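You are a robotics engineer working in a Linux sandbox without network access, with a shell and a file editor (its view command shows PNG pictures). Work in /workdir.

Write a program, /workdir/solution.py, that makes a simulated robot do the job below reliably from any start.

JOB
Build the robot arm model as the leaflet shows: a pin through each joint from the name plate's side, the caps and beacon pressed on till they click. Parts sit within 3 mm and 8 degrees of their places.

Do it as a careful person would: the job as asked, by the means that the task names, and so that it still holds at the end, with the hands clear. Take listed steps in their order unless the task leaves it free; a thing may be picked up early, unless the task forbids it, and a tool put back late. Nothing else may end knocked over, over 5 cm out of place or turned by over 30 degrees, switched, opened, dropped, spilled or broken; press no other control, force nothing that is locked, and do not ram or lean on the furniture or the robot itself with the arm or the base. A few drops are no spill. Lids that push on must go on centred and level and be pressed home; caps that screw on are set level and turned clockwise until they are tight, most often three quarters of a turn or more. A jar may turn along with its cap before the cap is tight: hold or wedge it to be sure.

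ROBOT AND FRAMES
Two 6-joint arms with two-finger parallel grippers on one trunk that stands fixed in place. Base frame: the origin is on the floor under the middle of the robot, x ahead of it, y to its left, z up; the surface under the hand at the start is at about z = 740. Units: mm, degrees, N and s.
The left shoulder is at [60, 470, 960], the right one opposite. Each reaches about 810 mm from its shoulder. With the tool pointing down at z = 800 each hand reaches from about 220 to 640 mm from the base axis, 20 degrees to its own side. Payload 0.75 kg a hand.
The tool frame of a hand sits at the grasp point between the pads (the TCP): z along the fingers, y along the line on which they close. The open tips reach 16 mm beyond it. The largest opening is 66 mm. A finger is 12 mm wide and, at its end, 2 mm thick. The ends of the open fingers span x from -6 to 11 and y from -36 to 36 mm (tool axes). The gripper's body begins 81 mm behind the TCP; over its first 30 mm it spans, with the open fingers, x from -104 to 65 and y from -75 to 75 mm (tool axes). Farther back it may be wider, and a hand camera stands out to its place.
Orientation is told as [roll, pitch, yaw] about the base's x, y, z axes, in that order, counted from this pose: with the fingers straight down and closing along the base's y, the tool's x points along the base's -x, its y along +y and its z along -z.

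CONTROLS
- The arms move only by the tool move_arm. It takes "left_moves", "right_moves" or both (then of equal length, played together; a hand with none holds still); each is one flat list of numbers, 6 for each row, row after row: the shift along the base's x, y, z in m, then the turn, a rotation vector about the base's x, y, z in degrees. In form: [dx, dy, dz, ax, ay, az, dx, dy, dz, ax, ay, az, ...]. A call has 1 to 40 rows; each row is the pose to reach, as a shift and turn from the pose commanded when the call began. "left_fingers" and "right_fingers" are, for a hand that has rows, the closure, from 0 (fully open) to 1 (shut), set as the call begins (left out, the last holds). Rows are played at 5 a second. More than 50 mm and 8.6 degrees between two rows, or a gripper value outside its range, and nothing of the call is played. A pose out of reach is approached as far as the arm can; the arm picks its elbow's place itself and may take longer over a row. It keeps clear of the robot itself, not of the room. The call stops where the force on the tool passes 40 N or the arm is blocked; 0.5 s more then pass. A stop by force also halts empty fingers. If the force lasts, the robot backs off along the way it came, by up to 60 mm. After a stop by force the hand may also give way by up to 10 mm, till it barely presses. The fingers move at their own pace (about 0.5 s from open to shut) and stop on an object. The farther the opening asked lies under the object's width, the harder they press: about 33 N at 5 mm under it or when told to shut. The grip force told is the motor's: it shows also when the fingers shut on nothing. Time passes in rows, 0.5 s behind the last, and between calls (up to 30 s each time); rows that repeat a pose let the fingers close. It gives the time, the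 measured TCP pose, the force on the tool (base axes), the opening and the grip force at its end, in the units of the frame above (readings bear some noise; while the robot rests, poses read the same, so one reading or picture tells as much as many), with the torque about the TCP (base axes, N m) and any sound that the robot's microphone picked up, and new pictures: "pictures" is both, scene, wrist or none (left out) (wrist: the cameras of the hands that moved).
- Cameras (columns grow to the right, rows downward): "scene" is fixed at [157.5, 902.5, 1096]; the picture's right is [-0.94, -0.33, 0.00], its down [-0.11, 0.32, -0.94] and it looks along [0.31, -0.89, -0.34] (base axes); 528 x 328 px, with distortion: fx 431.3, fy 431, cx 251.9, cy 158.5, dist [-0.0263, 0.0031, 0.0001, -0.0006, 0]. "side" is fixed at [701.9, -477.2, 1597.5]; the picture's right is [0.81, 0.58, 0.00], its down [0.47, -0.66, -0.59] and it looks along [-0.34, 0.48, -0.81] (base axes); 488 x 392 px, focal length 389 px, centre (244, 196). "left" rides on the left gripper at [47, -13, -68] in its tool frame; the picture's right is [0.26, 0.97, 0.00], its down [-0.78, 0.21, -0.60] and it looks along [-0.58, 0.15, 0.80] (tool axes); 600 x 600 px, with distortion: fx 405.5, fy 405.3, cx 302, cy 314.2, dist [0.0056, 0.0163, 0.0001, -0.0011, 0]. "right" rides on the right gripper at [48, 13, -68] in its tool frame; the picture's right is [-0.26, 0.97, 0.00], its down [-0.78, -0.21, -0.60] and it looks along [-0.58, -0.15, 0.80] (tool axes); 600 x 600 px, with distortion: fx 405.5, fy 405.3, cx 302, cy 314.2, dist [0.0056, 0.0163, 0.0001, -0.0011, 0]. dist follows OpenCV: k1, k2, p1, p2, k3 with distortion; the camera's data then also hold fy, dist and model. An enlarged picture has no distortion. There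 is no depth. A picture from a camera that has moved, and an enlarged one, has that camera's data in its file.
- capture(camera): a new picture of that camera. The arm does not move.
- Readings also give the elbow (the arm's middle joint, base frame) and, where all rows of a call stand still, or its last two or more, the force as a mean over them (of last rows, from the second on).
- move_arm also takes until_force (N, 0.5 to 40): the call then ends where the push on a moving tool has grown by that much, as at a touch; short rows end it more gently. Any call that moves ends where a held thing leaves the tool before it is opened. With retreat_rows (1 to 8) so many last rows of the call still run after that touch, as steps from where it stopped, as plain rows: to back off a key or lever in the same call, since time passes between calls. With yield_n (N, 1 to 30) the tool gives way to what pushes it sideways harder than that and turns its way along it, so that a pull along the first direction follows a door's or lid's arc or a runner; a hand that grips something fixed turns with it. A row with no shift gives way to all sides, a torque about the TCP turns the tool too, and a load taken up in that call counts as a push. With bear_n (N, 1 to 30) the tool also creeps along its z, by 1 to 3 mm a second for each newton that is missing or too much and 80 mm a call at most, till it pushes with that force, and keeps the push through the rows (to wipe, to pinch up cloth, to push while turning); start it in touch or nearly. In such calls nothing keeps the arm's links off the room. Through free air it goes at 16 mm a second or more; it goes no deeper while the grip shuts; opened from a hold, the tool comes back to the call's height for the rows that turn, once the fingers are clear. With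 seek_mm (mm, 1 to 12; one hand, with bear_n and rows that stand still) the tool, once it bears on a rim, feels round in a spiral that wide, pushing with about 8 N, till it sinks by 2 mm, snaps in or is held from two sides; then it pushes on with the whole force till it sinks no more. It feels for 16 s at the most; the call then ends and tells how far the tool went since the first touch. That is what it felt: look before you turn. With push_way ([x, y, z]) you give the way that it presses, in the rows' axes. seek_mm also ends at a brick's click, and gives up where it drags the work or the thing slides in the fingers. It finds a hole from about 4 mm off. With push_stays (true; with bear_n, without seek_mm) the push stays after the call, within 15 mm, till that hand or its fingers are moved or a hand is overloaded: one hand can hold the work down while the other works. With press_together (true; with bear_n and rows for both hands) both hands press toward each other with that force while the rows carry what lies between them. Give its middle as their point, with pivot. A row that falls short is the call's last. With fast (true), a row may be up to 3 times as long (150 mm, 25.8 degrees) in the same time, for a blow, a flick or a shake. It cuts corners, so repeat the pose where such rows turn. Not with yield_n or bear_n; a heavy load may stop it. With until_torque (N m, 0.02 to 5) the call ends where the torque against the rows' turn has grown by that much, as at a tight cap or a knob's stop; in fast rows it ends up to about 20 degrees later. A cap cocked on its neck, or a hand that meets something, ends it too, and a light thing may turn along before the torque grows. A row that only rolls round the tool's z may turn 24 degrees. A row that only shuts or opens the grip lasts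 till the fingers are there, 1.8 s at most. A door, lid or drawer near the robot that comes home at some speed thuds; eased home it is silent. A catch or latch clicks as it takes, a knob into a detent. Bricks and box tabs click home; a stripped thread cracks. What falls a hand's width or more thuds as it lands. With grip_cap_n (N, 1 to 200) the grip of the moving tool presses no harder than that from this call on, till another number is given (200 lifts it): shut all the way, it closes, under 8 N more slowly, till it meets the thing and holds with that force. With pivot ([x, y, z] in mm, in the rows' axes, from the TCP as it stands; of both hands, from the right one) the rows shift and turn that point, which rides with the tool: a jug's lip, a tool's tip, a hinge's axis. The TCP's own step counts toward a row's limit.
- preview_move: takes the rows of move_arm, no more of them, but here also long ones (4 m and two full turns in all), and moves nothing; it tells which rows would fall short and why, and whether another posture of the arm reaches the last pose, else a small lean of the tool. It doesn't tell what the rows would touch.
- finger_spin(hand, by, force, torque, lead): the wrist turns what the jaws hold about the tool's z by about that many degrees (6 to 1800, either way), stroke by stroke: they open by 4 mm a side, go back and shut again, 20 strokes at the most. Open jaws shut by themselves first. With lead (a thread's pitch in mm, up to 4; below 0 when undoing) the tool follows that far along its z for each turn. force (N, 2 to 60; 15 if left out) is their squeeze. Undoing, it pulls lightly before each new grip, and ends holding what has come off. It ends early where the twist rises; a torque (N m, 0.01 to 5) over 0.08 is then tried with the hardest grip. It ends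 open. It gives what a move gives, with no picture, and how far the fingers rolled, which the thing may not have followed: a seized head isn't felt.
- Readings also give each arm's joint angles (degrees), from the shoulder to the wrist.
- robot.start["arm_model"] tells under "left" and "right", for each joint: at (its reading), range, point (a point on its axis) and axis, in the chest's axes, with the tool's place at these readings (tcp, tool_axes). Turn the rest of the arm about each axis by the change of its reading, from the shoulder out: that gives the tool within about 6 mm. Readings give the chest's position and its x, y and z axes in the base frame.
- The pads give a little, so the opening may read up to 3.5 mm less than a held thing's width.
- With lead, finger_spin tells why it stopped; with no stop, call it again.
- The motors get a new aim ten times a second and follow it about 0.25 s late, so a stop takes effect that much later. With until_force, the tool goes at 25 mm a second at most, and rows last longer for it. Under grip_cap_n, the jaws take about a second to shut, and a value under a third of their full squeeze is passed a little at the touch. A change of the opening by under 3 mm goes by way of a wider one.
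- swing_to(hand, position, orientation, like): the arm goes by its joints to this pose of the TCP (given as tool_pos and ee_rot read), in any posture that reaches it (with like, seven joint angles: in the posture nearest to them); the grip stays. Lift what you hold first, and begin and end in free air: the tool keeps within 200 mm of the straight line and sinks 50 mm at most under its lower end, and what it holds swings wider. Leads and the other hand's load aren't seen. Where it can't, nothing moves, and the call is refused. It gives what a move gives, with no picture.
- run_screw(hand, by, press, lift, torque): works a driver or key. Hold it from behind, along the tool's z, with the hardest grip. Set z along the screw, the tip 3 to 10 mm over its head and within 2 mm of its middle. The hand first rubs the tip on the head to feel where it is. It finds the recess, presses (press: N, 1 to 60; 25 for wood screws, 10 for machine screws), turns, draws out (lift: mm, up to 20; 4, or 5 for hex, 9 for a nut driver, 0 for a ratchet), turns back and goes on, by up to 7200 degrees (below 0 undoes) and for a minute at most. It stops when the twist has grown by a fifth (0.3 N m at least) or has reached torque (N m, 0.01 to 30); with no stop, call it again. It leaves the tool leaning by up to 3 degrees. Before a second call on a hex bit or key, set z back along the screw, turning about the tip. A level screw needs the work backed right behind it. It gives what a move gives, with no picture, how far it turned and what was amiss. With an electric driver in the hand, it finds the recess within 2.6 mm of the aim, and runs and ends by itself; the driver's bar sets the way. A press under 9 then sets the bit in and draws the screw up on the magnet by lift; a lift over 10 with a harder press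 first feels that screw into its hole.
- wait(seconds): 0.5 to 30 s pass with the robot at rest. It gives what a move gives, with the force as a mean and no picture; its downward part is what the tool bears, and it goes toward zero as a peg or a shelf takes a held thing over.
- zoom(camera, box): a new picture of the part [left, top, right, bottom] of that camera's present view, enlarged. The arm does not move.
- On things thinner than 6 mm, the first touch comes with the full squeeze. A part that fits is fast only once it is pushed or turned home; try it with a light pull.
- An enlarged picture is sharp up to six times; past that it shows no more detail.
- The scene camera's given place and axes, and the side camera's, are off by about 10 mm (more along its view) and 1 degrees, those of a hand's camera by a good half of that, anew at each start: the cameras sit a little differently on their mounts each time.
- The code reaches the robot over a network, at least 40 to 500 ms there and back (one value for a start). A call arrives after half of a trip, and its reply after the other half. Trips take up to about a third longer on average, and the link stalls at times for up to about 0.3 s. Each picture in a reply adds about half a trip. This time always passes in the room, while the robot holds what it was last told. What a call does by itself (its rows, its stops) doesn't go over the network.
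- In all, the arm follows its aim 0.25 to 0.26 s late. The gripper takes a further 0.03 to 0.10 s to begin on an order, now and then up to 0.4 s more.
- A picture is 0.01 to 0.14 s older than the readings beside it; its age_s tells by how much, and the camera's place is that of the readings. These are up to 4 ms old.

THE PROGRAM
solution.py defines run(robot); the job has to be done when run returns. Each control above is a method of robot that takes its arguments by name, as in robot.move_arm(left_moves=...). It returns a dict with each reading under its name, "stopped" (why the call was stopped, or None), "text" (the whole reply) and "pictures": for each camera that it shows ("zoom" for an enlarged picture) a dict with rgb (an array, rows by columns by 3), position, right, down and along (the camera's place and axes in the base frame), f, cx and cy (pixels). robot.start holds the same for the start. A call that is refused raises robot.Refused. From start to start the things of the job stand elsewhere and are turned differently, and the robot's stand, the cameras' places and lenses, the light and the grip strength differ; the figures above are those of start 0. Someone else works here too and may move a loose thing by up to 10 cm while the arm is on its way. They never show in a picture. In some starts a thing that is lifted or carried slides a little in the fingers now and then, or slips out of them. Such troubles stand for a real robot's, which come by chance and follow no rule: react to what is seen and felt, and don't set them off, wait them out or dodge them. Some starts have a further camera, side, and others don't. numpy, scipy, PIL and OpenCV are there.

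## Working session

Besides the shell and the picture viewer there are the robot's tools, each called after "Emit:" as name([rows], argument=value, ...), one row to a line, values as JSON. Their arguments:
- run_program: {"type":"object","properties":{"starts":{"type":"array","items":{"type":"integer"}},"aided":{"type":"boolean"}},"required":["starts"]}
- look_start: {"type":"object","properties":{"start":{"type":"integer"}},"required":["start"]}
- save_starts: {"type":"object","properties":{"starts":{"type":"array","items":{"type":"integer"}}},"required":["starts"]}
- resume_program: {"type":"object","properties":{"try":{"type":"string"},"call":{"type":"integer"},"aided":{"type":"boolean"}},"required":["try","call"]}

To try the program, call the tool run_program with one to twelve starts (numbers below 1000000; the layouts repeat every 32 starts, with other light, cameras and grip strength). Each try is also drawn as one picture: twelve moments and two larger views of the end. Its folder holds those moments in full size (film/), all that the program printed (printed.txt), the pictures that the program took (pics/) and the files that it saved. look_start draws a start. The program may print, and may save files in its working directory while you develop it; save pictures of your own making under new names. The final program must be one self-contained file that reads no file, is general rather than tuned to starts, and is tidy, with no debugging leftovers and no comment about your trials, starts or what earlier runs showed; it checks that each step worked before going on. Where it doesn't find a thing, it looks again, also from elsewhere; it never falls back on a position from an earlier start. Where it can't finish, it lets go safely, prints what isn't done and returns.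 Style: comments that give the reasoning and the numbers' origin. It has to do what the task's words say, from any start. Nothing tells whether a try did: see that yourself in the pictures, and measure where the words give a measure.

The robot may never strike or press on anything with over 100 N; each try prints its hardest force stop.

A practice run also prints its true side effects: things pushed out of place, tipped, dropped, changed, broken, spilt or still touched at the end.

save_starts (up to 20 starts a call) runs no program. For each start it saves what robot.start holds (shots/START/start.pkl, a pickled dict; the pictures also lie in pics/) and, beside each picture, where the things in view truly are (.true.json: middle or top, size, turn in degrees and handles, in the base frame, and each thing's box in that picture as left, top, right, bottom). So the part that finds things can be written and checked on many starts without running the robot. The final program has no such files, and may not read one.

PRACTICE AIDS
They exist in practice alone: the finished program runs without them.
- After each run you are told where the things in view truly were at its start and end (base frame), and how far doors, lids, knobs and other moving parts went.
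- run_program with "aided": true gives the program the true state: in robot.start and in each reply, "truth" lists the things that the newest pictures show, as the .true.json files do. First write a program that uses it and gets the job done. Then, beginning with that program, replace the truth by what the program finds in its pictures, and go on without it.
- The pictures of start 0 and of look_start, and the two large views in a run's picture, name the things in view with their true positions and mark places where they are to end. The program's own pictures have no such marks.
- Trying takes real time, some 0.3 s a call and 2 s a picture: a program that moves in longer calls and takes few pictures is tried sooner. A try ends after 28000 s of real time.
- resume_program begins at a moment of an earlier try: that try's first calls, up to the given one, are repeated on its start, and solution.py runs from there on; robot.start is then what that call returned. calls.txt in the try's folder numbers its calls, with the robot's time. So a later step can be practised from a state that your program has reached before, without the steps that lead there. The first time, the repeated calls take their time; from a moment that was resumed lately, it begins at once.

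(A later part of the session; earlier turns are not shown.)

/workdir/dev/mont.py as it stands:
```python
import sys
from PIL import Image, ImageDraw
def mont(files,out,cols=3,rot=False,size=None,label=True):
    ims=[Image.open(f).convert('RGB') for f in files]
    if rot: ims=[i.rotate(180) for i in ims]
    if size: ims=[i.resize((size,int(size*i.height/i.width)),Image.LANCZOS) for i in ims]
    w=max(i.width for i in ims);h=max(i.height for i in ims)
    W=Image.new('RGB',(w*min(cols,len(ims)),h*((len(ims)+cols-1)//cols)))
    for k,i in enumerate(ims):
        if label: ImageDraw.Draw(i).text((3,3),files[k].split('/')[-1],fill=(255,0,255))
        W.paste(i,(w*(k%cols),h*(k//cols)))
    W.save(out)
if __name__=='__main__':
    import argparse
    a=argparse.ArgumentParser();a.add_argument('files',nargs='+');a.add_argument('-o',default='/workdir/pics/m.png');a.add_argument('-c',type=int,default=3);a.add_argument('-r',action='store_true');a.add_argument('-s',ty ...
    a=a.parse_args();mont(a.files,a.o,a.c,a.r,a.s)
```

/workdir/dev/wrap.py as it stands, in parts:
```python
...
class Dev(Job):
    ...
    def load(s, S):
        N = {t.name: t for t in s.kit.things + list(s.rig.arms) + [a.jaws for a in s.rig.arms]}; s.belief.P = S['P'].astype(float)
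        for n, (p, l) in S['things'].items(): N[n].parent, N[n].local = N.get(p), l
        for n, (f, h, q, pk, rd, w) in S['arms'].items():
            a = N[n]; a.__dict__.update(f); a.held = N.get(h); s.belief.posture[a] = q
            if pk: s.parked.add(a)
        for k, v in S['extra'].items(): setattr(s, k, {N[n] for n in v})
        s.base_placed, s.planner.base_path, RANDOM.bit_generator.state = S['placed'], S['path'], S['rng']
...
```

```bash
cd /workdir && sed -n 1,270p src/f_job.py
```

```text
from e_plan import *


# ----------------------------------------------------------------------------
# The job.
# ----------------------------------------------------------------------------

# Views of the left hand (eye, target, roll) that cover its half of the table twice over; mirrored for the right.
SURVEY = [((280, 130, 1170), (380, 20, 740), 50), ((260, 130, 1160), (310, 80, 740), 60), ((250, 70, 1090), (400, -20, 740), 85),
          ((300, 120, 1170), (640, 0, 790), 50), ((420, 190, 1110), (420, 0, 740), -40), ((400, 260, 1160), (450, 260, 740), -60),
          ((440, 300, 1140), (600, 330, 740), 15), ((330, 230, 1170), (430, 220, 740), 40), ((280, 350, 1170), (330, 350, 740), 30)]
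CAPPED = 47.0   # from a pin's head to the top of its cap, once that has clicked


class Job:
    def __init__(self, robot):
        self.rig, self.kit = Rig(robot), Kit()
        self.belief, self.planner = Belief(self.kit, self.rig.arms), Planner(self.kit, self.rig.arms)
        self.parked = set()
        self.doubtful = set()   # things that may not be where they are taken to be
        self.unclicked = {*self.kit.caps, self.kit.beacon}
        self.located = None     # the thing that was last looked for on its own
        self.base_placed = False

    def say(self, *words):#DEV
        pass#DEV
    step = say#DEV

    # Getting about

    def back_out(self, arm):
        goal, arm.way_out = arm.way_out, None
        if goal is not None:
            if not arm.held and arm.width < arm.opening - 3:
                self.rig.grip(arm, arm.opening)
            self.rig.line(arm, goal, 9)

    def park(self, arm):
        self.back_out(arm)
        if arm not in self.parked:
            aside = pose(np.diag([-1.0, 1, -1]), (280, 450 * arm.side, 1080))
            self.rig.travel(arm, self.planner.route(arm, aside, arm.width))
            self.parked.add(arm)

    def go(self, arm, goal, width=None, alone=True):
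        """Takes a hand to a pose; if `alone`, the other one first gets out of its way."""
        if alone:
            self.park(self.rig.other(arm))
        self.back_out(arm)
        route = self.planner.route(arm, goal, max(arm.width, width or 0))
        self.parked.discard(arm)
        self.rig.travel(arm, route, width)

    # Looking

    def picture(self, arm, round_about=None):
        """A hand camera's whole view, or the 150 mm round about a point, enlarged."""
        robot, corner, size = self.rig.robot, np.zeros(2), SIZE
        if round_about is not None:
            lens, point = robot.start["pictures"][arm.name], apply(inv(arm.tool @ arm.mount), round_about)
            scale = lens["f"] / max(point[2], 50)
            size = min(round(150 * scale), SIZE)
            corner = np.clip(point[:2] * scale + (lens["cx"], lens["cy"]) - size / 2, 0, SIZE - size).round()
        first = arm.white is None
        picture = Picture(arm, robot.zoom(camera=arm.name, box=[int(v) for v in (*corner, *corner + size)])["pictures"]["zoom"])
        if first:
            self.belief.observe(picture, arm.jaws, 0.1)
        picture.blank_hands(self.rig.other(arm))
        return picture

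    def study(self, picture, *wanted):
        """Learns from all that a picture shows, the largest things first.  Returns those of the wanted that were seen."""
        belief, scores = self.belief, {}
        for thing in sorted(self.planner.others(self.kit.leaflet), key=lambda t: -t.shape.radius):
            if thing in wanted:
                scores[thing] = belief.observe(picture, thing, 0.12, belief.LIKELY)
            elif norm(thing.middle - picture.pose[:3, 3]) < 0.8 * picture.f:
                scores[thing] = belief.observe(picture, thing)
                if not thing.parent and scores[thing] is not None and scores[thing] < 0.15 and belief.share_shown(picture, thing) > 0.8:
                    self.doubtful.add(thing)
        self.last = picture, scores#DEV
        return {thing for thing in wanted if (scores[thing] or 0) > belief.LIKELY}

    def look(self, arm, *wanted, point=None):
        """Whether the wanted things are seen: by a hand's own camera, or by the other's if that watches a point."""
        seen, helper = self.study(self.picture(arm), *wanted), self.rig.other(arm)
        if point is not None and helper not in self.parked:
            seen |= self.study(self.picture(helper, point), *wanted)
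        return len(seen) == len(wanted)

    def watch(self, arm, point, *things):
        """Brings the free hand to where it sees the other one's work from aside; a single camera judges depth poorly."""
        other = self.rig.other(arm)
        with contextlib.suppress(Trouble):
            self.go(arm, self.planner.viewpoint(point, 260, [arm], things, [(other.tool @ other.mount)[:3, 3]])[1], OPEN, alone=False)

    def views(self, point, distance, count, *things):
        """Pictures of a place from different sides."""
        eyes = []
        for _ in range(count):
            arm, tool = self.planner.viewpoint(point, distance, self.rig.arms, things, eyes)
            self.go(arm, tool, OPEN)
            eyes.append((tool @ arm.mount)[:3, 3])
            yield self.picture(arm)

    def survey(self, astray=0.0):
        pictures = []
        for arm in self.rig.arms:
            mirror = np.array([1, arm.side, 1])
            for eye, target, roll in SURVEY:
                with contextlib.suppress(Trouble):
                    eye = eye + astray * RANDOM.uniform((-0.5, -0.5, -1), (1, 1, 0))
                    self.go(arm, facing(arm, eye * mirror, target * mirror, roll * arm.side), OPEN)
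                    pictures.append(self.picture(arm))
        return pictures

    def take_stock(self):
        """Finds all things; the base comes first, since it calibrates both arms against each other."""
        kit, belief = self.kit, self.belief
        for arm in self.rig.arms:
            self.rig.regain_aim(arm)
        for astray in (0, 40, 60):
            pictures = self.survey(astray)
            if any(belief.find(kit.base, [picture], 15, 5) for picture in pictures):
                break
        else:
            raise Trouble("the base is not to be seen")
        for picture in pictures:
            belief.observe(picture, kit.base, 0.4)
        belief.find_leaflet(kit.leaflet, pictures)
        for thing in (kit.finger_tray, kit.pin_tray, *kit.cradles, kit.shoulder, kit.forearm, kit.upper_arm, kit.head,
                      kit.ring, kit.cube, kit.beacon, kit.motor, kit.weight):
            if thing in kit.cradles:
                tray, cradle = kit.cradles[thing]
                if not tray.known:
                    self.locate(tray)
                belief.put(thing, tray, tray.pose @ cradle, 1, 2)
            else:
                score = (#DEV
                belief.find_anyhow(thing, pictures)
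                )#DEV
                self.say("found", thing.name, round(100 * score), thing.known and (thing.middle.round(), thing.pose[2, :3].round(2)))#DEV
            for picture in pictures if thing.known else ():
                belief.observe(picture, thing, 0.4)

    def locate(self, thing):
        """Finds a thing again: where it was, round about there, and at last all over the table."""
        belief, pictures, self.located = self.belief, [], thing
        self.doubtful.discard(thing)
        self.say("locate", thing.name)#DEV
        if thing.known:
            belief.shake(thing, (5, 5, 1), (1, 1, 5))
            with contextlib.suppress(Trouble):
                for picture in self.views(thing.middle, 230 + thing.shape.radius, 2):
                    pictures.append(picture)
                    self.study(picture)
            if len(pictures) == 2 and all((belief.observe(picture, thing) or 0) > belief.SURE for picture in pictures):
                return
        if not (pictures and belief.find_anyhow(thing, pictures)) and not belief.find_anyhow(thing, pictures + self.survey(40)):
            raise Trouble(f"the {thing.name} is not to be found")
        self.say("found", thing.name, thing.middle.round(), thing.pose[2, :3].round(2))#DEV
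        self.doubtful.discard(thing)

    def sits(self, part):
        """Whether a part is in its seat, with a margin on what the job allows.  A pin has yet to be pushed home with its cap."""
        off = own_step(part.twin_near(part.goal, part.pose), part.pose)
        self.say("sits", part.name, off)#DEV
        short = 5 if part in self.unclicked else 14 if self.kit.cap_of.get(part) in self.unclicked else 2.2
        return norm(off[:2]) < 2.5 and off[2] < short and norm(off[3:]) < (12 if part in self.unclicked else 6.5)

    def unseat(self, part):
        """Takes it that a part, and all that it carries, is loose somewhere."""
        for thing, where in [(t, t.pose) for t in self.kit.parts if part in t.chain]:
            self.belief.put(thing, None, where, 2, 3)
            self.doubtful.add(thing)
            if thing in (*self.kit.caps, self.kit.beacon):
                self.unclicked.add(thing)

    def inspect(self):
        """Looks the model over from several sides; a part that is missing or out of its seat has to be fitted again."""
        base, belief = self.kit.base, self.belief
        scores = {part: [] for part in self.kit.parts if base in part.chain}
        if not scores:
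            return
        belief.loosen(base)
        for part in scores:
            belief.shake(part, (0.5, 0.5, 2), 1, part.goal)
        for picture in self.views(apply(base.pose, (30, 0, 90)), 270, 4):
            self.study(picture, base)
            for part, seen in scores.items():
                seen += [belief.match(picture, part).score] if belief.share_shown(picture, part) > 0.3 else []
        for part, seen in scores.items():
            if base in part.chain and (max(seen, default=1) < 0.28 or not self.sits(part)):
                self.say("UNSEAT", part.name, seen)#DEV
                self.unseat(part)

    # Handling

    def reach_for(self, thing, leg, alone=True):
        """Brings the open fingers round a thing, looking at it on the way; returns the pose that they were to take."""
        arm, grasp, root = leg.arm, leg.grasp, thing.chain[-1]

        def tool(back):
            return thing.twin_near(thing.pose, leg.first @ inv(grasp.tool)) @ grasp.tool @ shift(z=-back)

        self.go(arm, tool(STAND_OFF), grasp.opening, alone)
        arm.way_out, arm.opening = tool(STAND_OFF), grasp.opening
        for back, pace in ((26, 12), (0, 6)):
            self.belief.shake(thing if root in self.rig.arms else root, (1.5, 1.5, 0.3), (0.5, 0.5, 2))
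            if not self.look(arm, thing):
                self.belief.shake(thing, 5, 10)
                if not self.look(arm, thing):
                    self.doubtful |= {thing, root} - {*self.rig.arms}
                    raise Trouble(f"the {thing.name} is not where it was")
            if differ(tool(0), leg.first, 14, 8) and root not in self.rig.arms:
                raise Trouble(f"the {thing.name} does not lie as planned for")
            if back and gap(arm.tool, tool(STAND_OFF))[0] > 6:
                self.rig.line(arm, tool(STAND_OFF))
            self.rig.line(arm, tool(back), pace)
        for _ in range(2):
            if gap(arm.tool, tool(0))[0] > 1.3:
                self.rig.line(arm, tool(0))
        arm.way_out = tool(STAND_OFF)
        return tool(0)

    def grip(self, thing, leg, alone=True):
        meant = self.reach_for(thing, leg, alone)
        self.rig.grip(leg.arm, 0)
        self.say("grip", thing.name, own_step(leg.arm.tool, meant), leg.arm.width)#DEV
        if not -4 < leg.arm.width - leg.grasp.width < 2.5 + leg.grasp.slack:
            self.doubtful.add(thing)
            raise Trouble(f"the fingers shut to {leg.arm.width:.0f} mm on the {thing.name}")
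        return meant

    def take_hold(self, thing, leg):
        """Picks a thing up, or takes it from the other hand."""
        arm, other = leg.arm, self.rig.other(leg.arm)
        meant = self.grip(thing, leg, alone=not other.held)
        squared = stepped(arm.tool, own_step(arm.tool, meant) * (1, 0, 1, 0, 1, 0))   # the pads centre and square what they grip
        self.belief.put(thing, arm, squared @ inv(meant) @ thing.pose, 0.3 + leg.grasp.slack / 4, 0.7 + leg.grasp.slack, arm.pads)
        arm.held, arm.way_out = thing, None
        if other.held:
            other.held = None
            self.let_go(other)
        else:
            self.rig.line(arm, moved(arm.tool, 50 * Z))

    def let_go(self, arm):
        """The fingers first open just enough to free the thing, so that it cannot spring away if it is under strain."""
        if arm.held:
            self.belief.put(arm.held, None, arm.held.pose, 2, 3)
        arm.held, arm.way_out = None, arm.tool @ shift(z=-STAND_OFF)
        self.rig.grip(arm, arm.width + 3.5 if arm.width + 7 < arm.opening else arm.opening)
        self.back_out(arm)

    def see_in_hand(self, arm, mm, degrees, *more, point=None):
        """Measures how a thing is held, allowing that it has slid so far in the fingers, or if need be much farther."""
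        for mm, degrees in ((mm, degrees), (6, 15)):
            self.belief.shake(arm.held, (mm, mm / 8, mm), (degrees / 8, degrees, degrees / 8), arm.pads)
            if self.look(arm, arm.held, *more, point=point):
                return
        raise Trouble(f"the {arm.held.name}{' or its place' * len(more)} is not to be seen")

    def lay_down(self, leg):
        arm, thing = leg.arm, leg.arm.held

        def tool(above):
            return moved(thing.twin_near(leg.station.pose, leg.last @ thing.local) @ inv(thing.local), above * Z)

        self.go(arm, tool(50))
```

```bash
cd /workdir && sed -n 271,540p src/f_job.py
```

```text
        with contextlib.suppress(Trouble):
            self.see_in_hand(arm, 2, 5)
        arm.way_out = tool(50)
        self.rig.line(arm, tool(0.3), 6, free=False)
        self.let_go(arm)
        if not self.look(arm, thing):
            self.doubtful.add(thing)

    def put_aside(self, arm):
        """Lays down what a hand holds, however it holds it."""
        thing, planner = arm.held, self.planner
        with contextlib.suppress(Trouble):
            self.see_in_hand(arm, 2, 5)
        for rests in (None, [thing.pose[:3, :3]]):
            for leg in planner.carry(thing, [Grasp(inv(thing.local), arm.width)], planner.free_stations(thing, rests))[0]:
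                return self.lay_down(leg)
        raise Trouble(f"there is no place to lay down the {thing.name}")

    def move_aside(self, thing):
        """Moves a loose part to a free place; where that cannot be done yet, a part that hinders it."""
        for part in self.planner.lying_on(thing) or [thing, *self.planner.loose_parts(thing)[:2]]:
            for leg in self.planner.way_aside(part):
                self.say("aside", part.name, leg.arm.name, leg.grasp.slack)#DEV
                self.take_hold(part, leg)
                return self.put_aside(leg.arm)
        self.doubtful.add(thing)
        raise Trouble(f"no hand gets at the {thing.name}")

    def place_base(self):
        """Slides the base, which is too heavy to lift, to where both hands can work on it."""
        base, planner = self.kit.base, self.planner
        path, blockers = planner.base_way()
        planner.base_path = path[2::3]
        self.say("base way", apply(path[-1], base.shape.middle)[:2], heading(path[-1][:, 0]), [b.name for b in blockers])#DEV
        if blockers:
            return self.move_aside(blockers[0])
        while differ(base.pose, path[-1], 8, 4) and not self.base_placed:
            handle, leg, count = planner.drag(path)
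            arm = leg.arm
            self.grip(handle, leg)
            hold = inv(base.pose) @ arm.tool
            for k, goal in enumerate(path[:count], 1):
                if k in (20, 40, count) or differ(base.pose, goal, 40, 20):
                    grip = level(inv(base.pose) @ arm.tool @ inv(hold)) @ hold
                    try:
                        self.rig.line(arm, goal @ grip, 8, free=False)
                    finally:
                        arm.way_out = arm.tool @ shift(z=-STAND_OFF)
                        self.belief.put(base, None, level(arm.tool @ inv(grip), TABLE), (2, 2, 0.3), (0.3, 0.3, 6), handle.pose)
                    if not self.look(arm, base):
                        raise Trouble("the base has not followed the hand")
                    self.say("drag", k, own_step(goal, base.pose), arm.force, arm.width)#DEV
            self.back_out(arm)
            self.belief.put(base, None, level(base.pose, TABLE), (2, 2, 0.1), (0.05, 0.05, 2))
            self.look(arm, base)
            self.base_placed, path = count == len(path), path[min(count, len(path) - 1):]
        self.base_placed, planner.base_path = True, []
        self.locate(base)

    # Fitting

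    def poke(self, thing, arms):
        """Sets the fingertips against a round part in its seat and eases it home; the hand stays there."""
        leg = self.planner.poke(thing, arms)
        arm = leg.arm

        def tool(short):
            return thing.twin_near(thing.goal, leg.first @ inv(leg.grasp.tool)) @ shift(z=short) @ leg.grasp.tool

        start = tool(thing.short) @ shift(z=-STAND_OFF)
        self.go(arm, start, leg.grasp.opening, alone=len(arms) > 1)
        arm.way_out, arm.opening = start, leg.grasp.opening
        self.look(arm, thing, thing.mate)
        self.rig.line(arm, tool(thing.short + 6))
        self.look(arm, thing, thing.mate)
        self.say("poke", thing.name, thing.short, angle(leg.first[:3, 2], -Z))#DEV
        self.rig.line(arm, tool(-0.5), 2, free=False)
        return arm

    def press_down(self, arm):
        """Pushes till a click is heard, which takes some 17 N.  The arm is a spring of 0.5 to 1.3 N/mm: pressing is aiming lower."""
        start, clicks = arm.tool, self.rig.clicks
        for before, lower in itertools.pairwise((0, 8, 14, 19, 24, 29, 34)):
            if self.rig.clicks == clicks and arm.force[2] < 28:
                self.rig.line(arm, moved(start, -lower * Z), 3, moved(start, -before * Z), free=False)
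                self.say("press", lower, arm.force, self.rig.clicks - clicks)#DEV

    def insert(self, leg):
        """Lines a held part up with its seat by eye, and feeds it in by steps, watching whether it goes."""
        arm, part, kit, rig = leg.arm, leg.arm.held, self.kit, self.rig
        gate, hover = apply(part.goal, part.tip + part.depth * Z), norm(leg.station.away)
        end = 1.5 if part in kit.pins + kit.caps else 0.5
        # A finger that rubs its slot's inner wall drags the head down and onto itself, and locks; the outer wall gives way.
        outward = 1.2 * (part in kit.fingers)

        def tool(short):
            return moved(part.twin_near(part.goal, leg.last @ part.local) @ inv(part.local), part.goal[:3, :3] @ (outward, 0, short))

        def measure(mm, degrees):
            """How far the part's tip is off its line, how far short of its seat, and how the part is tilted."""
            self.see_in_hand(arm, mm, degrees, part.mate, point=gate)
            T = inv(part.goal) @ part.twin_near(part.pose, part.goal)
            x, y, z = apply(T, part.tip) - part.tip
            self.say("at", np.array([x, y, z]), rotvec(T), arm.force)#DEV
            return math.hypot(x - outward, y), z, angle(T[:3, 2], Z)

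        def feed():
            for _ in range(5):
                rig.line(arm, tool(part.depth + 5), 6)
                aside, left, tilt = measure(0.3, 0.7)
                if aside < 1.3:
                    break
            # From here on the line is kept: the mate gives way to the part, and to follow it would bend the model over.
            seated, axis, stalls = tool(0), part.goal[:3, 2], 0
            while left > end + 1.5 and aside < 4 and stalls < 3:
                step = left - end if left < end + 16 else 12
                rig.line(arm, moved(seated, axis * (axis @ (arm.tool - seated)[:3, 3] - step)), 3, free=False)
                self.belief.loosen(kit.base)
                before, (aside, left, tilt) = left, measure(0.8, 2)
                if before - left < 0.6 * step:   # the joints' friction may swallow a step, but on the rim or cocked it is a jam
                    stalls += 3 if abs(left - part.depth + 0.5) < 1.5 or tilt > 3.5 else 1
            # A finger that is well in slides home by itself.
            if aside > 4 or left > (32 if part in kit.fingers else min(end + 4, part.depth - 2)):
                return False
            for _ in range(5):   # the name plate tips over in its slot unless it is let go upright
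                if part is not kit.name_plate or tilt < 2:
                    return True
                rig.line(arm, moved(arm.tool, -20 * part.pose[:3, 2] * (1, 1, 0)), free=False)
                tilt = measure(0.8, 3)[2]
            return False

        clicks = rig.clicks
        self.go(arm, tool(hover))
        self.watch(rig.other(arm), gate, part, part.mate)
        measure(2, 5)
        if part in kit.caps:   # the pin slides at a touch, so the other hand has to back it
            self.poke(kit.pin_of[part], [rig.other(arm)])
            measure(0.3, 0.7)
        for _ in range(5):
            arm.way_out = tool(hover)
            if feed():
                break
            self.say("STUCK")#DEV
            self.back_out(arm)
            self.belief.loosen(kit.base)
            measure(2, 5)
        else:
            raise Trouble(f"the {part.name} does not go into its seat")
        if part is kit.beacon:
            self.press_down(arm)
        self.let_go(arm)
        self.back_out(rig.other(arm))
        self.belief.put(part, part.mate, part.twin_near(part.pose, part.goal), 0, 0)
        self.belief.loosen(kit.base)
        self.belief.shake(part, (1, 1, 3), 3, part.goal)
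        if rig.clicks > clicks:
            self.unclicked.discard(part)
        if not (self.look(arm, part, point=gate) and self.sits(part)):
            raise Trouble(f"the {part.name} does not sit right")

    def press_on(self, part):
        """A cap is squeezed on against its pin's head, which puts no load on the model; the beacon is pushed down."""
        rig, clicks = self.rig, self.rig.clicks
        if part is self.kit.beacon:
            arm, home = self.poke(part, rig.arms), False
            self.press_down(arm)
        else:
            pin = self.kit.pin_of[part]
            bottom = apply(inv(pin.pose) @ part.pose, part.shape.high * Z)[2]
            legs, _ = self.planner.carry(pin, pinches(pin.shape.high[2], bottom), [Station(pin.pose, 0 * Z)], lift=0)
            if not legs:
                raise Trouble(f"no hand gets at the {part.name}")
            arm = legs[0].arm
            self.reach_for(pin, legs[0])
            rig.grip(arm, 0)
            home = CAPPED - 4 < arm.width < CAPPED - 0.9   # the pads give by some 1.4 mm
            self.say("pinched", arm.width)#DEV
        self.say("pressed", part.name, rig.clicks - clicks)#DEV
        if home or rig.clicks > clicks:
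            self.unclicked.discard(part)
        self.back_out(arm)
        self.belief.loosen(self.kit.base)
        self.look(arm, part)
        if part in self.unclicked:
            raise Trouble(f"the {part.name} has not clicked")

    def advance(self, part):
        """Takes the next step toward having a part fitted."""
        planner = self.planner
        if part.parent is part.mate:
            return self.press_on(part)
        if not part.known:
            return self.locate(part)
        legs = [] if planner.lying_on(part) else planner.way_to_seat(part)
        self.say("plan", part.name, legs and planner.cost, [(l.arm.name, l.grasp.width, round(angle(l.first[:3, 2], -Z)), round(angle(l.last[:3, 2], -Z))) for l in legs])#DEV
        if legs:
            self.take_hold(part, legs[0])
            if not legs[0].station:
                self.go(legs[0].arm, legs[0].last)
                self.see_in_hand(legs.pop(0).arm, 2, 5)
                self.take_hold(part, legs[0])
            (self.insert if legs[0].station.mate else self.lay_down)(legs[0])
        elif part is not self.located:
            self.locate(part)
        elif any(planner.grips(part, planner.seat(part), arm) for arm in self.rig.arms):
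            self.move_aside(part)
        else:
            self.base_placed = False

    def regroup(self):
        """After a setback: gets both hands out and empty, and finds out how things stand."""
        for arm in self.rig.arms:
            if arm.held and arm.width < 1:
                thing, arm.held = arm.held, None
                self.belief.put(thing, None, thing.lying(thing.rests[0], thing.middle), 0.1, 0.1)
                self.doubtful.add(thing)
            self.back_out(arm)
        for arm in self.rig.arms:
            if arm.held:
                self.put_aside(arm)

    @property
    def undone(self):
        return [part for part in self.kit.parts if part.parent is not part.mate or part in self.unclicked]

    def build(self):
        steps, shaken, at_model, inspected = collections.Counter(), False, False, False
        while self.undone or not inspected:
            part = (self.undone or [self.kit.base])[0]
            steps[part] += 1
            if steps[part] > 24:
                raise Trouble(f"it gets no further with the {part.name}")
            self.step(part, shaken)#DEV
            try:
                if shaken:
                    self.regroup()
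                    if at_model:
                        self.locate(self.kit.base)
                        self.inspect()
                    shaken = at_model = False
                elif self.doubtful:
                    self.locate(min(self.doubtful, key=self.kit.things.index))
                elif not self.base_placed:
                    self.place_base()
                elif self.undone:
                    inspected = False
                    self.advance(part)
                else:
                    self.inspect()
                    inspected = True
            except Trouble as trouble:
                self.say("TROUBLE", trouble)#DEV
                shaken = True
                at_model |= any(norm((arm.tool[:3, 3] - self.kit.base.middle) * (1, 1, 0.5)) < 160 for arm in self.rig.arms)

    def stand_clear(self):
        for step in (self.regroup, *(functools.partial(self.park, arm) for arm in self.rig.arms * 2)):
            with contextlib.suppress(Trouble):
                step()


def run(robot):
    job = Job(robot)
    try:
        job.take_stock()
        job.build()
    except Trouble as trouble:
        print(f"Stopped: {trouble}.")
    job.stand_clear()
    print("Not fitted: " + ", ".join(part.name for part in job.undone) if job.undone else "The model is built.")
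```

```bash
cd /workdir && cat dev/wrap.py dev/s1.py; cat dev/h.py; ls runs | tail -30; df -h . | tail -1
```

```text
import pickle, time, os, traceback
MAXSHAKE, MAXCALL = 3, 1600
np.set_printoptions(precision=1, suppress=True, linewidth=200)
class Proxy:
    def __init__(s, robot, n=0): s.r, s.n, s.t, s.truth, s.start, s.Refused, s.log = robot, n, 0, None, robot.start, robot.Refused, open('replies.txt', 'w')
    def __getattr__(s, name):
        f = getattr(s.r, name)
        def call(**k):
            s.n += 1
            r = f(**k); s.t = r.get('t') or s.t; s.truth = r.get('truth') or s.truth; s.reply = r
            print(s.n, name, {a: (b if np.isscalar(b) else len(b) // 6) for a, b in k.items()}, ' | '.join(l for l in r['text'].split('\n') if not l.startswith(('chest', 'left_elbow', 'right_elbow', 'truth')))[:1100] if name != 'zoom' else '', file=s.log, flush=True)
            return r
        return call
ARMF = 'mount offsets usual white aim way trim opening way_out'.split()
class Dev(Job):
    def __init__(s, robot):
        s.px = Proxy(robot); s.out = open('log.txt', 'w'); os.makedirs('ov', exist_ok=True); os.makedirs('ck', exist_ok=True)
        if RESUME:
            S = pickle.load(open(RESUME, 'rb')); s.px.start = {**robot.start, 'pictures': S['shots']}
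        Job.__init__(s, s.px)
        if RESUME: s.load(S); s.px.n = S['n']
        send = s.rig.send; s.sends = open('sends.pkl', 'wb')
        def logged(arm, commands, width=None, free=True, **k):
            b, tr, a0 = arm.reading, arm.trim, arm.aim; r = send(arm, commands, width, free, **k)
            pickle.dump(dict(n=s.px.n, arm=arm.name, aim0=a0, cmds=np.array(commands), before=b, after=arm.reading, way=arm.way, trim=tr, free=free, held=arm.held and arm.held.name, offsets=arm.offsets, by=traceback.extract_stack()[-3].name + '/' + traceback.extract_stack()[-2].name), s.sends); s.sends.flush()
            return r
        s.rig.send = logged
    def say(s, *w): print(f'{s.px.n} {s.px.t:.0f}s', *[round(x, 1) if isinstance(x, (float, np.floating)) else x for x in w], file=s.out, flush=True)
    def state(s):
        A = s.rig.arms
        return dict(n=s.px.n, P=s.belief.P.copy(), things={t.name: (t.parent and t.parent.name, t.local) for t in s.kit.things + [a.jaws for a in A]},
                    arms={a.name: ({f: getattr(a, f) for f in ARMF}, a.held and a.held.name, s.belief.posture[a], a in s.parked, a.reading, a.width) for a in A},
                    shots={k: {**v, 'rgb': None} for k, v in s.px.start['pictures'].items()}, extra={k: [t.name for t in getattr(s, k)] for k in ('doubtful', 'unclicked')}, placed=s.base_placed, path=s.planner.base_path, rng=RANDOM.bit_generator.state)
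    def load(s, S):
        N = {t.name: t for t in s.kit.things + list(s.rig.arms) + [a.jaws for a in s.rig.arms]}; s.belief.P = S['P'].astype(float)
        for n, (p, l) in S['things'].items(): N[n].parent, N[n].local = N.get(p), l
        for n, (f, h, q, pk, rd, w) in S['arms'].items():
            a = N[n]; a.__dict__.update(f); a.held = N.get(h); s.belief.posture[a] = q
            if pk: s.parked.add(a)
        for k, v in S['extra'].items(): setattr(s, k, {N[n] for n in v})
        s.base_placed, s.planner.base_path, RANDOM.bit_generator.state = S['placed'], S['path'], S['rng']
    def step(s, part, shaken):
        s.save(part.name + ' shaken' * shaken); s.shakes = getattr(s, 'shakes', 0) + shaken
        if s.shakes > MAXSHAKE or s.px.n > MAXCALL or os.path.exists('/workdir/STOP'): raise RuntimeError('dev stop')
    def save(s, tag):
        pickle.dump(s.state(), open(f'ck/{s.px.n}.pkl', 'wb')); s.say('CHECKPOINT', tag, f'cpu {time.process_time():.0f}')
    def picture(s, arm, round_about=None):
        S = s.state(); p = Job.picture(s, arm, round_about); shot = s.px.reply['pictures']['zoom']
        S['P'] = S['P'].astype(np.float32); S.update(arm=arm.name, shot={**shot, 'rgb': None}, truth=s.px.truth)
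        pickle.dump(S, open(f'ov/{s.px.n}.pkl', 'wb'))
        return p
    def study(s, p, *wanted):
        r = Job.study(s, p, *wanted); p, sc = s.last; arm = p.arm
        s.say('   look', arm.name[0], ' '.join(f"{'*' * (t in wanted)}{''.join(w[:3] for w in t.name.split())}:{v and round(v * 100)}" for t, v in sc.items() if v is not None or t in wanted))
        s.draw(p, sc)
        return r
    def draw(s, p, things):
        im = p.rgb.copy()
        for t in things:
            if t.known and s.belief.share_shown(p, t) > 0:
                T = p.expects(t)
                u, v = np.round(p.edges(t, T, s.belief.in_the_way(p, t, T), 400)[1]).astype(int).T
                im[v, u] = im[v + 1, u] = im[v, u + 1] = (255, 0, 255)
        cv2.imwrite(f'ov/{s.px.n}.jpg', im[..., ::-1], [1, 92])
def run(robot):
    job = Dev(robot)
    try: script(job)
    except Exception:
        job.say(traceback.format_exc()[-1500:]); print(traceback.format_exc()[-80:])
    job.save('end')
RESUME = None; MAXSHAKE = 6
def script(job):
    if not RESUME: job.take_stock()
    job.build(); job.stand_clear(); job.say('DONE')
import sys,pickle,glob,time,json
sys.path.insert(0,'/workdir/src')
import importlib
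globals().update(vars(importlib.import_module(sorted(glob.glob('/workdir/src/*.py'))[-1].split('/')[-1][:-3])))
np.set_printoptions(precision=2,suppress=True,linewidth=200)
def sheet(ims,out='/workdir/pics/l1.png',cols=3,size=None):
    if size: ims=[cv2.resize(i,(size,size),interpolation=cv2.INTER_AREA) for i in ims]
    ims=ims+[ims[0]*0]*(-len(ims)%cols);cv2.imwrite(out,np.vstack([np.hstack(ims[i:i+cols]) for i in range(0,len(ims),cols)])[...,::-1])
def overlay(B,p,things):
    im=p.rgb.copy()
    for t in things:
        if t.known and B.share_shown(p,t)>0:
            T=p.expects(t)
            for u,v in np.round(p.edges(t,T,B.in_the_way(p,t,T),400)[1]).astype(int): im[v,u]=(255,0,255)
    return im
def survey_data(run):
    L=pickle.load(open(run+'/log.pkl','rb'));arms={n:Arm(n) for n in('left','right')};P=[];truth={}
    for e in L:
        a=arms[e['arm']];a.reading=e['reading'];a.width=e['width'];P.append(Picture(a,{**e['shot'],'rgb':cv2.imdecode(e['shot']['rgb'],1)}))
        for t in e['truth'] or []: truth[t['name'],tuple(t['centre'])]=t
    return list(arms.values()),P,list(truth.values())
RUNS=sorted(glob.glob('/workdir/runs/01[89]_*'))
class Off:
    """offline state at a picture of a dev run"""
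    def __init__(s,run):
        s.run=glob.glob(f'/workdir/runs/{run}*')[0];s.kit=Kit();s.arms=[Arm('left'),Arm('right')]
        for a in s.arms: a.reading=np.array([0,0,90,0,60,0.])
        s.B=Belief(s.kit,s.arms);s.pl=Planner(s.kit,s.arms)
        s.ns=sorted(int(f.split('/')[-1][:-4]) for f in glob.glob(s.run+'/ov/*.pkl'))
        s.files=dict(zip(s.ns[::-1],sorted(glob.glob(s.run+'/pics/*_zoom.png'),key=lambda f:-int(f.split('/')[-1].split('_')[0]))))
        s.N={t.name:t for t in s.kit.things+s.arms+[a.jaws for a in s.arms]}
    def load(s,n,kind='ov'):
        S=s.S=pickle.load(open(f'{s.run}/{kind}/{n}.pkl','rb'));N=s.N;s.B.P=S['P'].astype(float)
        for k,(p,l) in S['things'].items(): N[k].parent,N[k].local=N.get(p),l
        for k,(f,h,q,pk,rd,w) in S['arms'].items(): a=N[k];a.__dict__.update(f);a.held=N.get(h);s.B.posture[a]=q;a.reading=rd;a.width=w
        if kind=='ov':
            p=Picture(N[S['arm']],{**S['shot'],'rgb':cv2.imread(s.files[n])[...,::-1].copy()});p.arm.reading=p.reading;s.blank(p);return p
    def blank(s,p): p.blank_hands(s.arms[p.arm is s.arms[0]])
def sends(run):
    L=[]
    for r in sorted(glob.glob(f'/workdir/runs/{run}*/sends.pkl')):
        f=open(r,'rb')
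        while True:
            try: L.append({**pickle.load(f),'run':r.split('/')[-2]})
            except EOFError: break
    return L
I=lambda v:(np.asarray(v)*100).round().astype(int)
019_start27
019_start28
019_start3
019_start5
020_start1
021_start1
022_start1
023_start1
023_start2
023_start3
024_start1
025_start1
026_start1
027_start1
028_start1
029_start1
030_start1
031_start1
032_start1
033_start1
034_start0
034_start10
034_start2
034_start3
034_start4
034_start5
034_start6
034_start7
034_start8
034_start9
/dev/vda        252G  4.7G   77G   6% /
```

```bash
cd /workdir && ls runs/034_start0 runs/034_start0/film; cat runs/034_start0/printed.txt | head; ls runs/034_start0/pics | tail -4; python - <<'E'
import pickle,glob
f=sorted(glob.glob('/workdir/runs/034_start0/ov/*.pkl'),key=lambda f:int(f.split('/')[-1][:-4]))[-1]
S=pickle.load(open(f,'rb'))
print(f)
for t in S['truth']: print({k:v for k,v in t.items() if k not in('box','boxes')})
E
```

```text
runs/034_start0:
calls.txt
ck
film
film.png
log.txt
ov
pics
printed.txt
replies.txt
sends.pkl
solution.py

runs/034_start0/film:
00_0s.png
01_50s.png
02_107s.png
03_190s.png
04_305s.png
05_476s.png
06_660s.png
07_912s.png
08_1124s.png
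09_1386s.png
10_1622s.png
11_1903s.png
998_zoom.json
998_zoom.png
999_zoom.json
999_zoom.png
/workdir/runs/034_start0/ov/983.pkl
{'name': 'model base', 'centre': [385.0, -19.0, 760.0], 'size': [194.0, 100.0, 40.0], 'yaw': -106.0, 'tilt': 0, 'foot_top_z': [740.0, 780.0]}
{'name': 'pale green base ring', 'centre': [402.0, 12.0, 759.0], 'size': [58.0, 58.0, 10.0], 'yaw': -93.0, 'tilt': 0, 'foot_top_z': [754.0, 764.0]}
{'name': 'green shoulder', 'centre': [405.0, 26.0, 793.0], 'size': [82.0, 54.0, 57.0], 'yaw': -104.0, 'tilt': 0, 'foot_top_z': [764.0, 821.0]}
{'name': 'model motor', 'centre': [412.0, 51.0, 795.0], 'size': [24.0, 24.0, 29.0], 'yaw': 103.0, 'tilt': 0, 'foot_top_z': [781.0, 810.0]}
{'name': 'cream upper arm', 'centre': [404.0, 20.0, 850.0], 'size': [42.0, 14.0, 128.0], 'yaw': -104.0, 'tilt': 1, 'foot_top_z': [786.0, 915.0]}
{'name': 'green forearm', 'centre': [400.0, 5.0, 895.0], 'size': [149.0, 27.0, 55.0], 'yaw': -104.0, 'tilt': 3, 'foot_top_z': [863.0, 927.0]}
{'name': 'steel counterweight', 'centre': [415.0, 63.0, 921.0], 'size': [20.0, 20.0, 14.0], 'yaw': 48.0, 'tilt': 3, 'foot_top_z': [913.0, 929.0]}
{'name': 'cream gripper head', 'centre': [379.0, -78.0, 889.0], 'size': [80.0, 27.0, 40.0], 'yaw': -104.0, 'tilt': 5, 'foot_top_z': [866.0, 912.0]}
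{'name': 'orange finger', 'centre': [378.0, -85.0, 882.0], 'size': [12.0, 24.0, 57.0], 'yaw': -104.0, 'tilt': 5, 'foot_top_z': [853.0, 911.0]}
{'name': 'orange finger', 'centre': [372.0, -106.0, 880.0], 'size': [12.0, 24.0, 57.0], 'yaw': -105.0, 'tilt': 5, 'foot_top_z': [851.0, 909.0]}
{'name': 'black joint pin', 'centre': [384.0, -55.0, 887.0], 'size': [22.0, 22.0, 43.0], 'yaw': -104.0, 'tilt': 90, 'foot_top_z': [873.0, 901.0]}
{'name': 'black joint pin', 'centre': [405.0, 29.0, 896.0], 'size': [22.0, 22.0, 43.0], 'yaw': -104.0, 'tilt': 90, 'foot_top_z': [882.0, 910.0]}
{'name': 'black joint pin', 'centre': [401.0, 12.0, 803.0], 'size': [22.0, 22.0, 43.0], 'yaw': -104.0, 'tilt': 90, 'foot_top_z': [790.0, 817.0]}
{'name': 'yellow cube', 'centre': [372.0, -93.0, 765.0], 'size': [22.0, 22.0, 22.0], 'yaw': -16.0, 'tilt': 0, 'foot_top_z': [754.0, 776.0]}
{'name': 'green name plate', 'centre': [340.0, -35.0, 769.0], 'size': [60.0, 5.0, 30.0], 'yaw': 74.0, 'tilt': 0, 'foot_top_z': [754.0, 784.0]}
{'name': 'blue pin cap', 'centre': [404.0, -60.0, 887.0], 'size': [22.0, 22.0, 11.0], 'yaw': -104.0, 'tilt': 90, 'foot_top_z': [873.0, 902.0]}
```

```bash
cd /workdir && dev/sm 034 20; cat dev/zc.py dev/tr.py
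```

```text
== 034_start0 972 1867s CHECKPOINT base cpu 221 1
177 aside upper arm left 12;180 upper arm is not where it was;199 upper arm is not where it was;225 upper arm is not where it was;270 upper arm is not where it was;296 upper arm is not where it was;322 upper arm is not where it was;375 STUCK;555 STUCK;576 STUCK;588 STUCK;791 STUCK;806 STUCK;815 STUCK;
== 034_start2 1046 2042s CHECKPOINT base cpu 236 1
40 aside beacon right 0.0;137 STUCK;194 STUCK;206 STUCK;215 STUCK;684 beacon does not sit right;735 STUCK;759 STUCK;783 STUCK;807 STUCK;831 STUCK;834 name plate does not go into its seat;891 STUCK;915 STUCK;939 STUCK;963 STUCK;990 STUCK;993 name plate does not go into its seat;
== 034_start3 408 767s CHECKPOINT upper arm shaken cpu 71 1
114 cube or its place is not to be seen;154 cube or its place is not to be seen;191 cube or its place is not to be seen;228 cube or its place is not to be seen;263 cube or its place is not to be seen;297 cube or its place is not to be seen;408 upper arm is not where it was;    if s.shakes > MAXSHAKE or s.px.n > MAXCALL or os.path.exists('/wor;RuntimeError: dev stop;
== 034_start4 150 251s CHECKPOINT cube shaken cpu 43 1
40 aside upper arm left 0.0;137 cube or its place is not to be seen;140 there is no place to lay down the cube;142 there is no place to lay down the cube;144 there is no place to lay down the cube;146 there is no place to lay down the cube;148 there is no place to lay down the cube;150 there is no place to lay down the cube;    if s.shakes > MAXSHAKE or s.px.n > MAXCALL or os.path.exists('/wor;RuntimeError: dev stop;
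== 034_start5 353 722s CHECKPOINT upper arm shaken cpu 59 1
40 aside shoulder left 0.0;83 aside gripper head left 0.0;211 STUCK;220 STUCK;264 upper arm or its place is not to be seen;293 upper arm does not lie as planned for;299 upper arm does not lie as planned for;303 upper arm does not lie as planned for;307 upper arm does not lie as planned for;311 upper arm is not where it was;353 upper arm is not to be found;    if s.shakes > MAXSHAKE or s.px.n > MAXCALL or os.path.exists('/wor;RuntimeError: dev stop;
== 034_start6 828 1727s CHECKPOINT base cpu 191 1
188 upper arm is not where it was;365 STUCK;593 wrist cap or its place is not to be seen;757 STUCK;769 STUCK;811 STUCK;
== 034_start7 872 1797s CHECKPOINT base cpu 213 1
40 aside motor right 0.0;62 base is not where it was;214 upper arm is not where it was;233 upper arm is not where it was;281 STUCK;293 STUCK;452 STUCK;464 STUCK;521 elbow cap or its place is not to be seen;838 STUCK;847 STUCK;856 STUCK;
== 034_start8 333 746s CHECKPOINT cube shaken cpu 54 1
109 cube or its place is not to be seen;146 cube or its place is not to be seen;183 cube or its place is not to be seen;220 cube or its place is not to be seen;257 cube or its place is not to be seen;294 cube or its place is not to be seen;333 cube or its place is not to be seen;    if s.shakes > MAXSHAKE or s.px.n > MAXCALL or os.path.exists('/wor;RuntimeError: dev stop;
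== 034_start9 751 1351s CHECKPOINT base cpu 163 1
40 aside shoulder left 0.0;57 aside motor right 0.0;493 STUCK;534 STUCK;546 STUCK;694 STUCK;712 beacon does not sit right;
== 034_start10 735 1324s CHECKPOINT gripper head shaken cpu 226 1
118 aside shoulder left 12;195 STUCK;204 STUCK;213 STUCK;327 right arm was stopped: stopped in row 11 (right hand): the held th;339 fingers shut to 0 mm on the shoulder cap;345 no hand gets at the shoulder cap;349 no hand gets at the shoulder cap;463 elbow pin does not lie as planned for;497 elbow cap is not where it was;559 STUCK;660 STUCK;681 STUCK;699 STUCK;720 STUCK;732 STUCK;735 gripper head does not go into its seat;    if s.shakes > MAXSHAKE or s.px.n > MAXCALL or os.path.exists('/wor;RuntimeError: dev stop;
"""zc.py run thing[:x,y,z] mm n... : raw crops round a thing (suffix + for overlay)"""
from h import *
o=Off(sys.argv[1]);ims=[];name,*at=sys.argv[2].split(':');t=o.N[name];at=eval(at[0]) if at else t.shape.middle
for n in sys.argv[4:]:
    ov=n[-1]=='+';n=int(n.strip('+'));p=o.load(n);P=apply(p.expects(t),at);c=p.project(P);r=p.f*float(sys.argv[3])/2/P[2]
    raw=cv2.imread(f'{o.run}/ov/{n}.jpg' if ov else o.files[n])[...,::-1]
    M=np.array([[250/r,0,250-c[0]*250/r],[0,250/r,250-c[1]*250/r]])
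    im=cv2.warpAffine(raw,M,(500,500),flags=cv2.INTER_CUBIC);ims.append((255*(im/255.)**0.8).astype(np.uint8))
sheet(ims,'/workdir/pics/m.png',min(3,len(ims)))
"""tr.py run name : true centre whenever it changes"""
from h import *
o=Off(sys.argv[1]);last={}
for n in o.ns:
    S=pickle.load(open(f'{o.run}/ov/{n}.pkl','rb'))
    c=sorted(tuple(t['centre']) for t in S['truth'] or [] if sys.argv[2] in t['name'])
    if c and c!=last: print(n,c,end='; ');last=c
```

```bash
cd /workdir && dev/lw 034_start3 100 120; dev/lw 034_start8 95 112; python dev/mont.py -c 3 -s 500 -o pics/m.png runs/034_start3/ov/113.jpg runs/034_start3/ov/114.jpg runs/034_start8/ov/108.jpg
```

```text
101 r *cub:71|103 r *cub:69|106 grip cube [-0.8 0.5 -0.2 0. -0.1 0. ] 20.8|109 r *bas:82 *cub:52|109 at [-0.5 -2.2 16.4] [0.3 0.1 0. ] [-5. -5.4 0.2]|111 r *bas:74 *cub:48|111 at [-1.7 0.4 11.4] [ 0.2 -0.1 -0. ] [-2.6 -2.5 1.3]|113 r *bas:None *cub:44|114 r *bas:None *cub:47|114 TROUBLE the cube or its place is not to be seen|116 r *cub:65|118 r *cub:59|
97 r *cub:94|99 r *cub:94|103 grip cube [ 0.3 0.5 -0.5 0. -0. 0.3] 21.1|106 r *bas:76 *cub:83|106 at [-1.2 0. 17.3] [ 0.6 0.3 -0.1] [-4.2 -4.8 1.9]|108 r *bas:None *cub:79|109 r *bas:None *cub:79|109 TROUBLE the cube or its place is not to be seen|111 r *cub:79|
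```

View /workdir/pics/m.png

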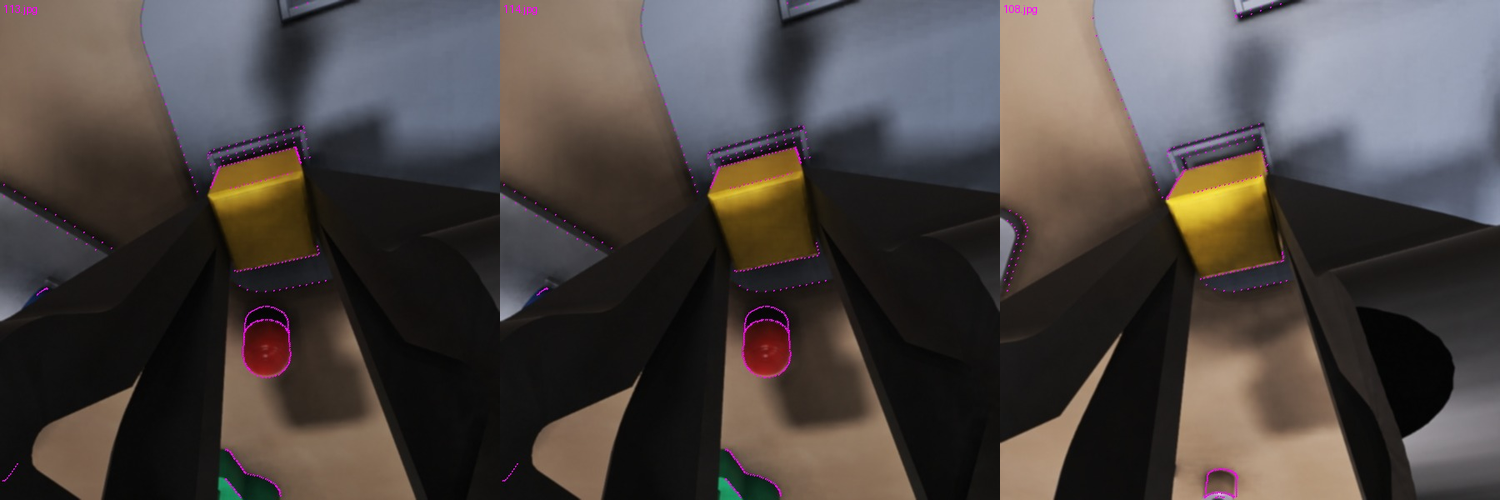

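```bash
cd /workdir && dev/lw 034_start5 225 353; cd dev; python tr.py 034_start5 "upper arm"; cd ..; python dev/mont.py -c 4 -s 400 -o pics/m.png runs/034_start5/ov/{264,266,268,273,293,299,307,311}.jpg
```

```text
225 r *sho:64 *mot:72|226 l *sho:70 *mot:75|226 at [ 0.7 -0.9 14.9] [ 0.1 -0.8 -0. ] [0.9 0.5 1.4]|228 r *sho:58 *mot:67|229 l *sho:67 *mot:51|229 at [ 0.1 -0.2 0.6] [0.2 0.3 0. ] [-1.7 -1. 2.4]|233 r *mot:65|234 l *mot:76|234 sits motor [ 0.3 -0.2 0.3 -0.2 -0.6 -0. ]|234 plan upper arm [inf, inf, 6.5] [('right', 22, 40, 67), ('left', 22, 63, 0)]|237 r *upparm:56|240 r *upparm:58|242 grip upper arm [ 0.7 0.1 -0.5 0. -0. -0.3] 20.8|245 r *upparm:68|247 l *upparm:62|249 l *upparm:71|253 grip upper arm [ 0.5 0.1 -0.4 0.1 0.1 0.1] 21.0|261 l *upparm:32 *sho:66|262 r *upparm:29 *sho:69|263 l *upparm:32 *sho:62|264 r *upparm:27 *sho:50|264 TROUBLE the upper arm or its place is not to be seen|265 l *upparm:37|268 l *upparm:23|269 l *upparm:22|274 l *upparm:42|274 locate base|277 r|280 l|282 l *bas:62|285 r *bas:53|287 r *bas:54|290 l *bas:40|290 sits ring [ 0.2 0.2 -0.4 1. -0.3 0. ]|290 sits cube [ 0. -0.4 0.8 -0.3 -0.1 -0.8]|290 sits shoulder [-0. -0.2 0.4 -0.1 -0. 0.8]|290 sits motor [-0. -0.3 0.4 -0.4 0.8 0. ]|290 plan upper arm [1.6] [('left', 22, 8, 0)]|292 l *upparm:5|293 l *upparm:45|293 TROUBLE the upper arm does not lie as planned for|294 plan upper arm [1.6] [('left', 22, 7, 10)]|296 l *upparm:49|298 l *upparm:23|299 l *upparm:61|299 TROUBLE the upper arm does not lie as planned for|300 plan upper arm [1.6] [('left', 22, 9, 10)]|302 l *upparm:1|303 l *upparm:46|303 TROUBLE the upper arm does not lie as planned for|304 plan upper arm [1.7] [('left', 22, 20, 0)]|306 l *upparm:11|307 l *upparm:49|307 TROUBLE the upper arm does not lie as planned for|308 plan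 upper arm [1.5] [('left', 20.2, 32, 39)]|310 l *upparm:3|311 l *upparm:27|311 TROUBLE the upper arm is not where it was|312 locate upper arm|314 l|316 l|353 TROUBLE the upper arm is not to be found|353 Traceback (most recent call last):|
5 [(604.0, 21.0, 747.0)]; 245 [(488.0, 132.0, 970.0)]; 247 [(487.0, 133.0, 973.0)]; 249 [(487.0, 133.0, 975.0)]; 261 [(395.0, 29.0, 905.0)]; 262 [(395.0, 28.0, 906.0)]; 268 [(431.0, 450.0, 852.0)]; 269 [(431.0, 450.0, 851.0)]; 274 [(400.0, 496.0, 753.0)]; Traceback (most recent call last):
  File "/workdir/dev/mont.py", line 16, in <module>
    a=a.parse_args();mont(a.files,a.o,a.c,a.r,a.s)
                     ~~~~^^^^^^^^^^^^^^^^^^^^^^^^^
  File "/workdir/dev/mont.py", line 4, in mont
    ims=[Image.open(f).convert('RGB') for f in files]
         ~~~~~~~~~~^^^
    fp = builtins.open(filename, "rb")
FileNotFoundError: [Errno 2] No such file or directory: 'runs/034_start5/ov/266.jpg'
```

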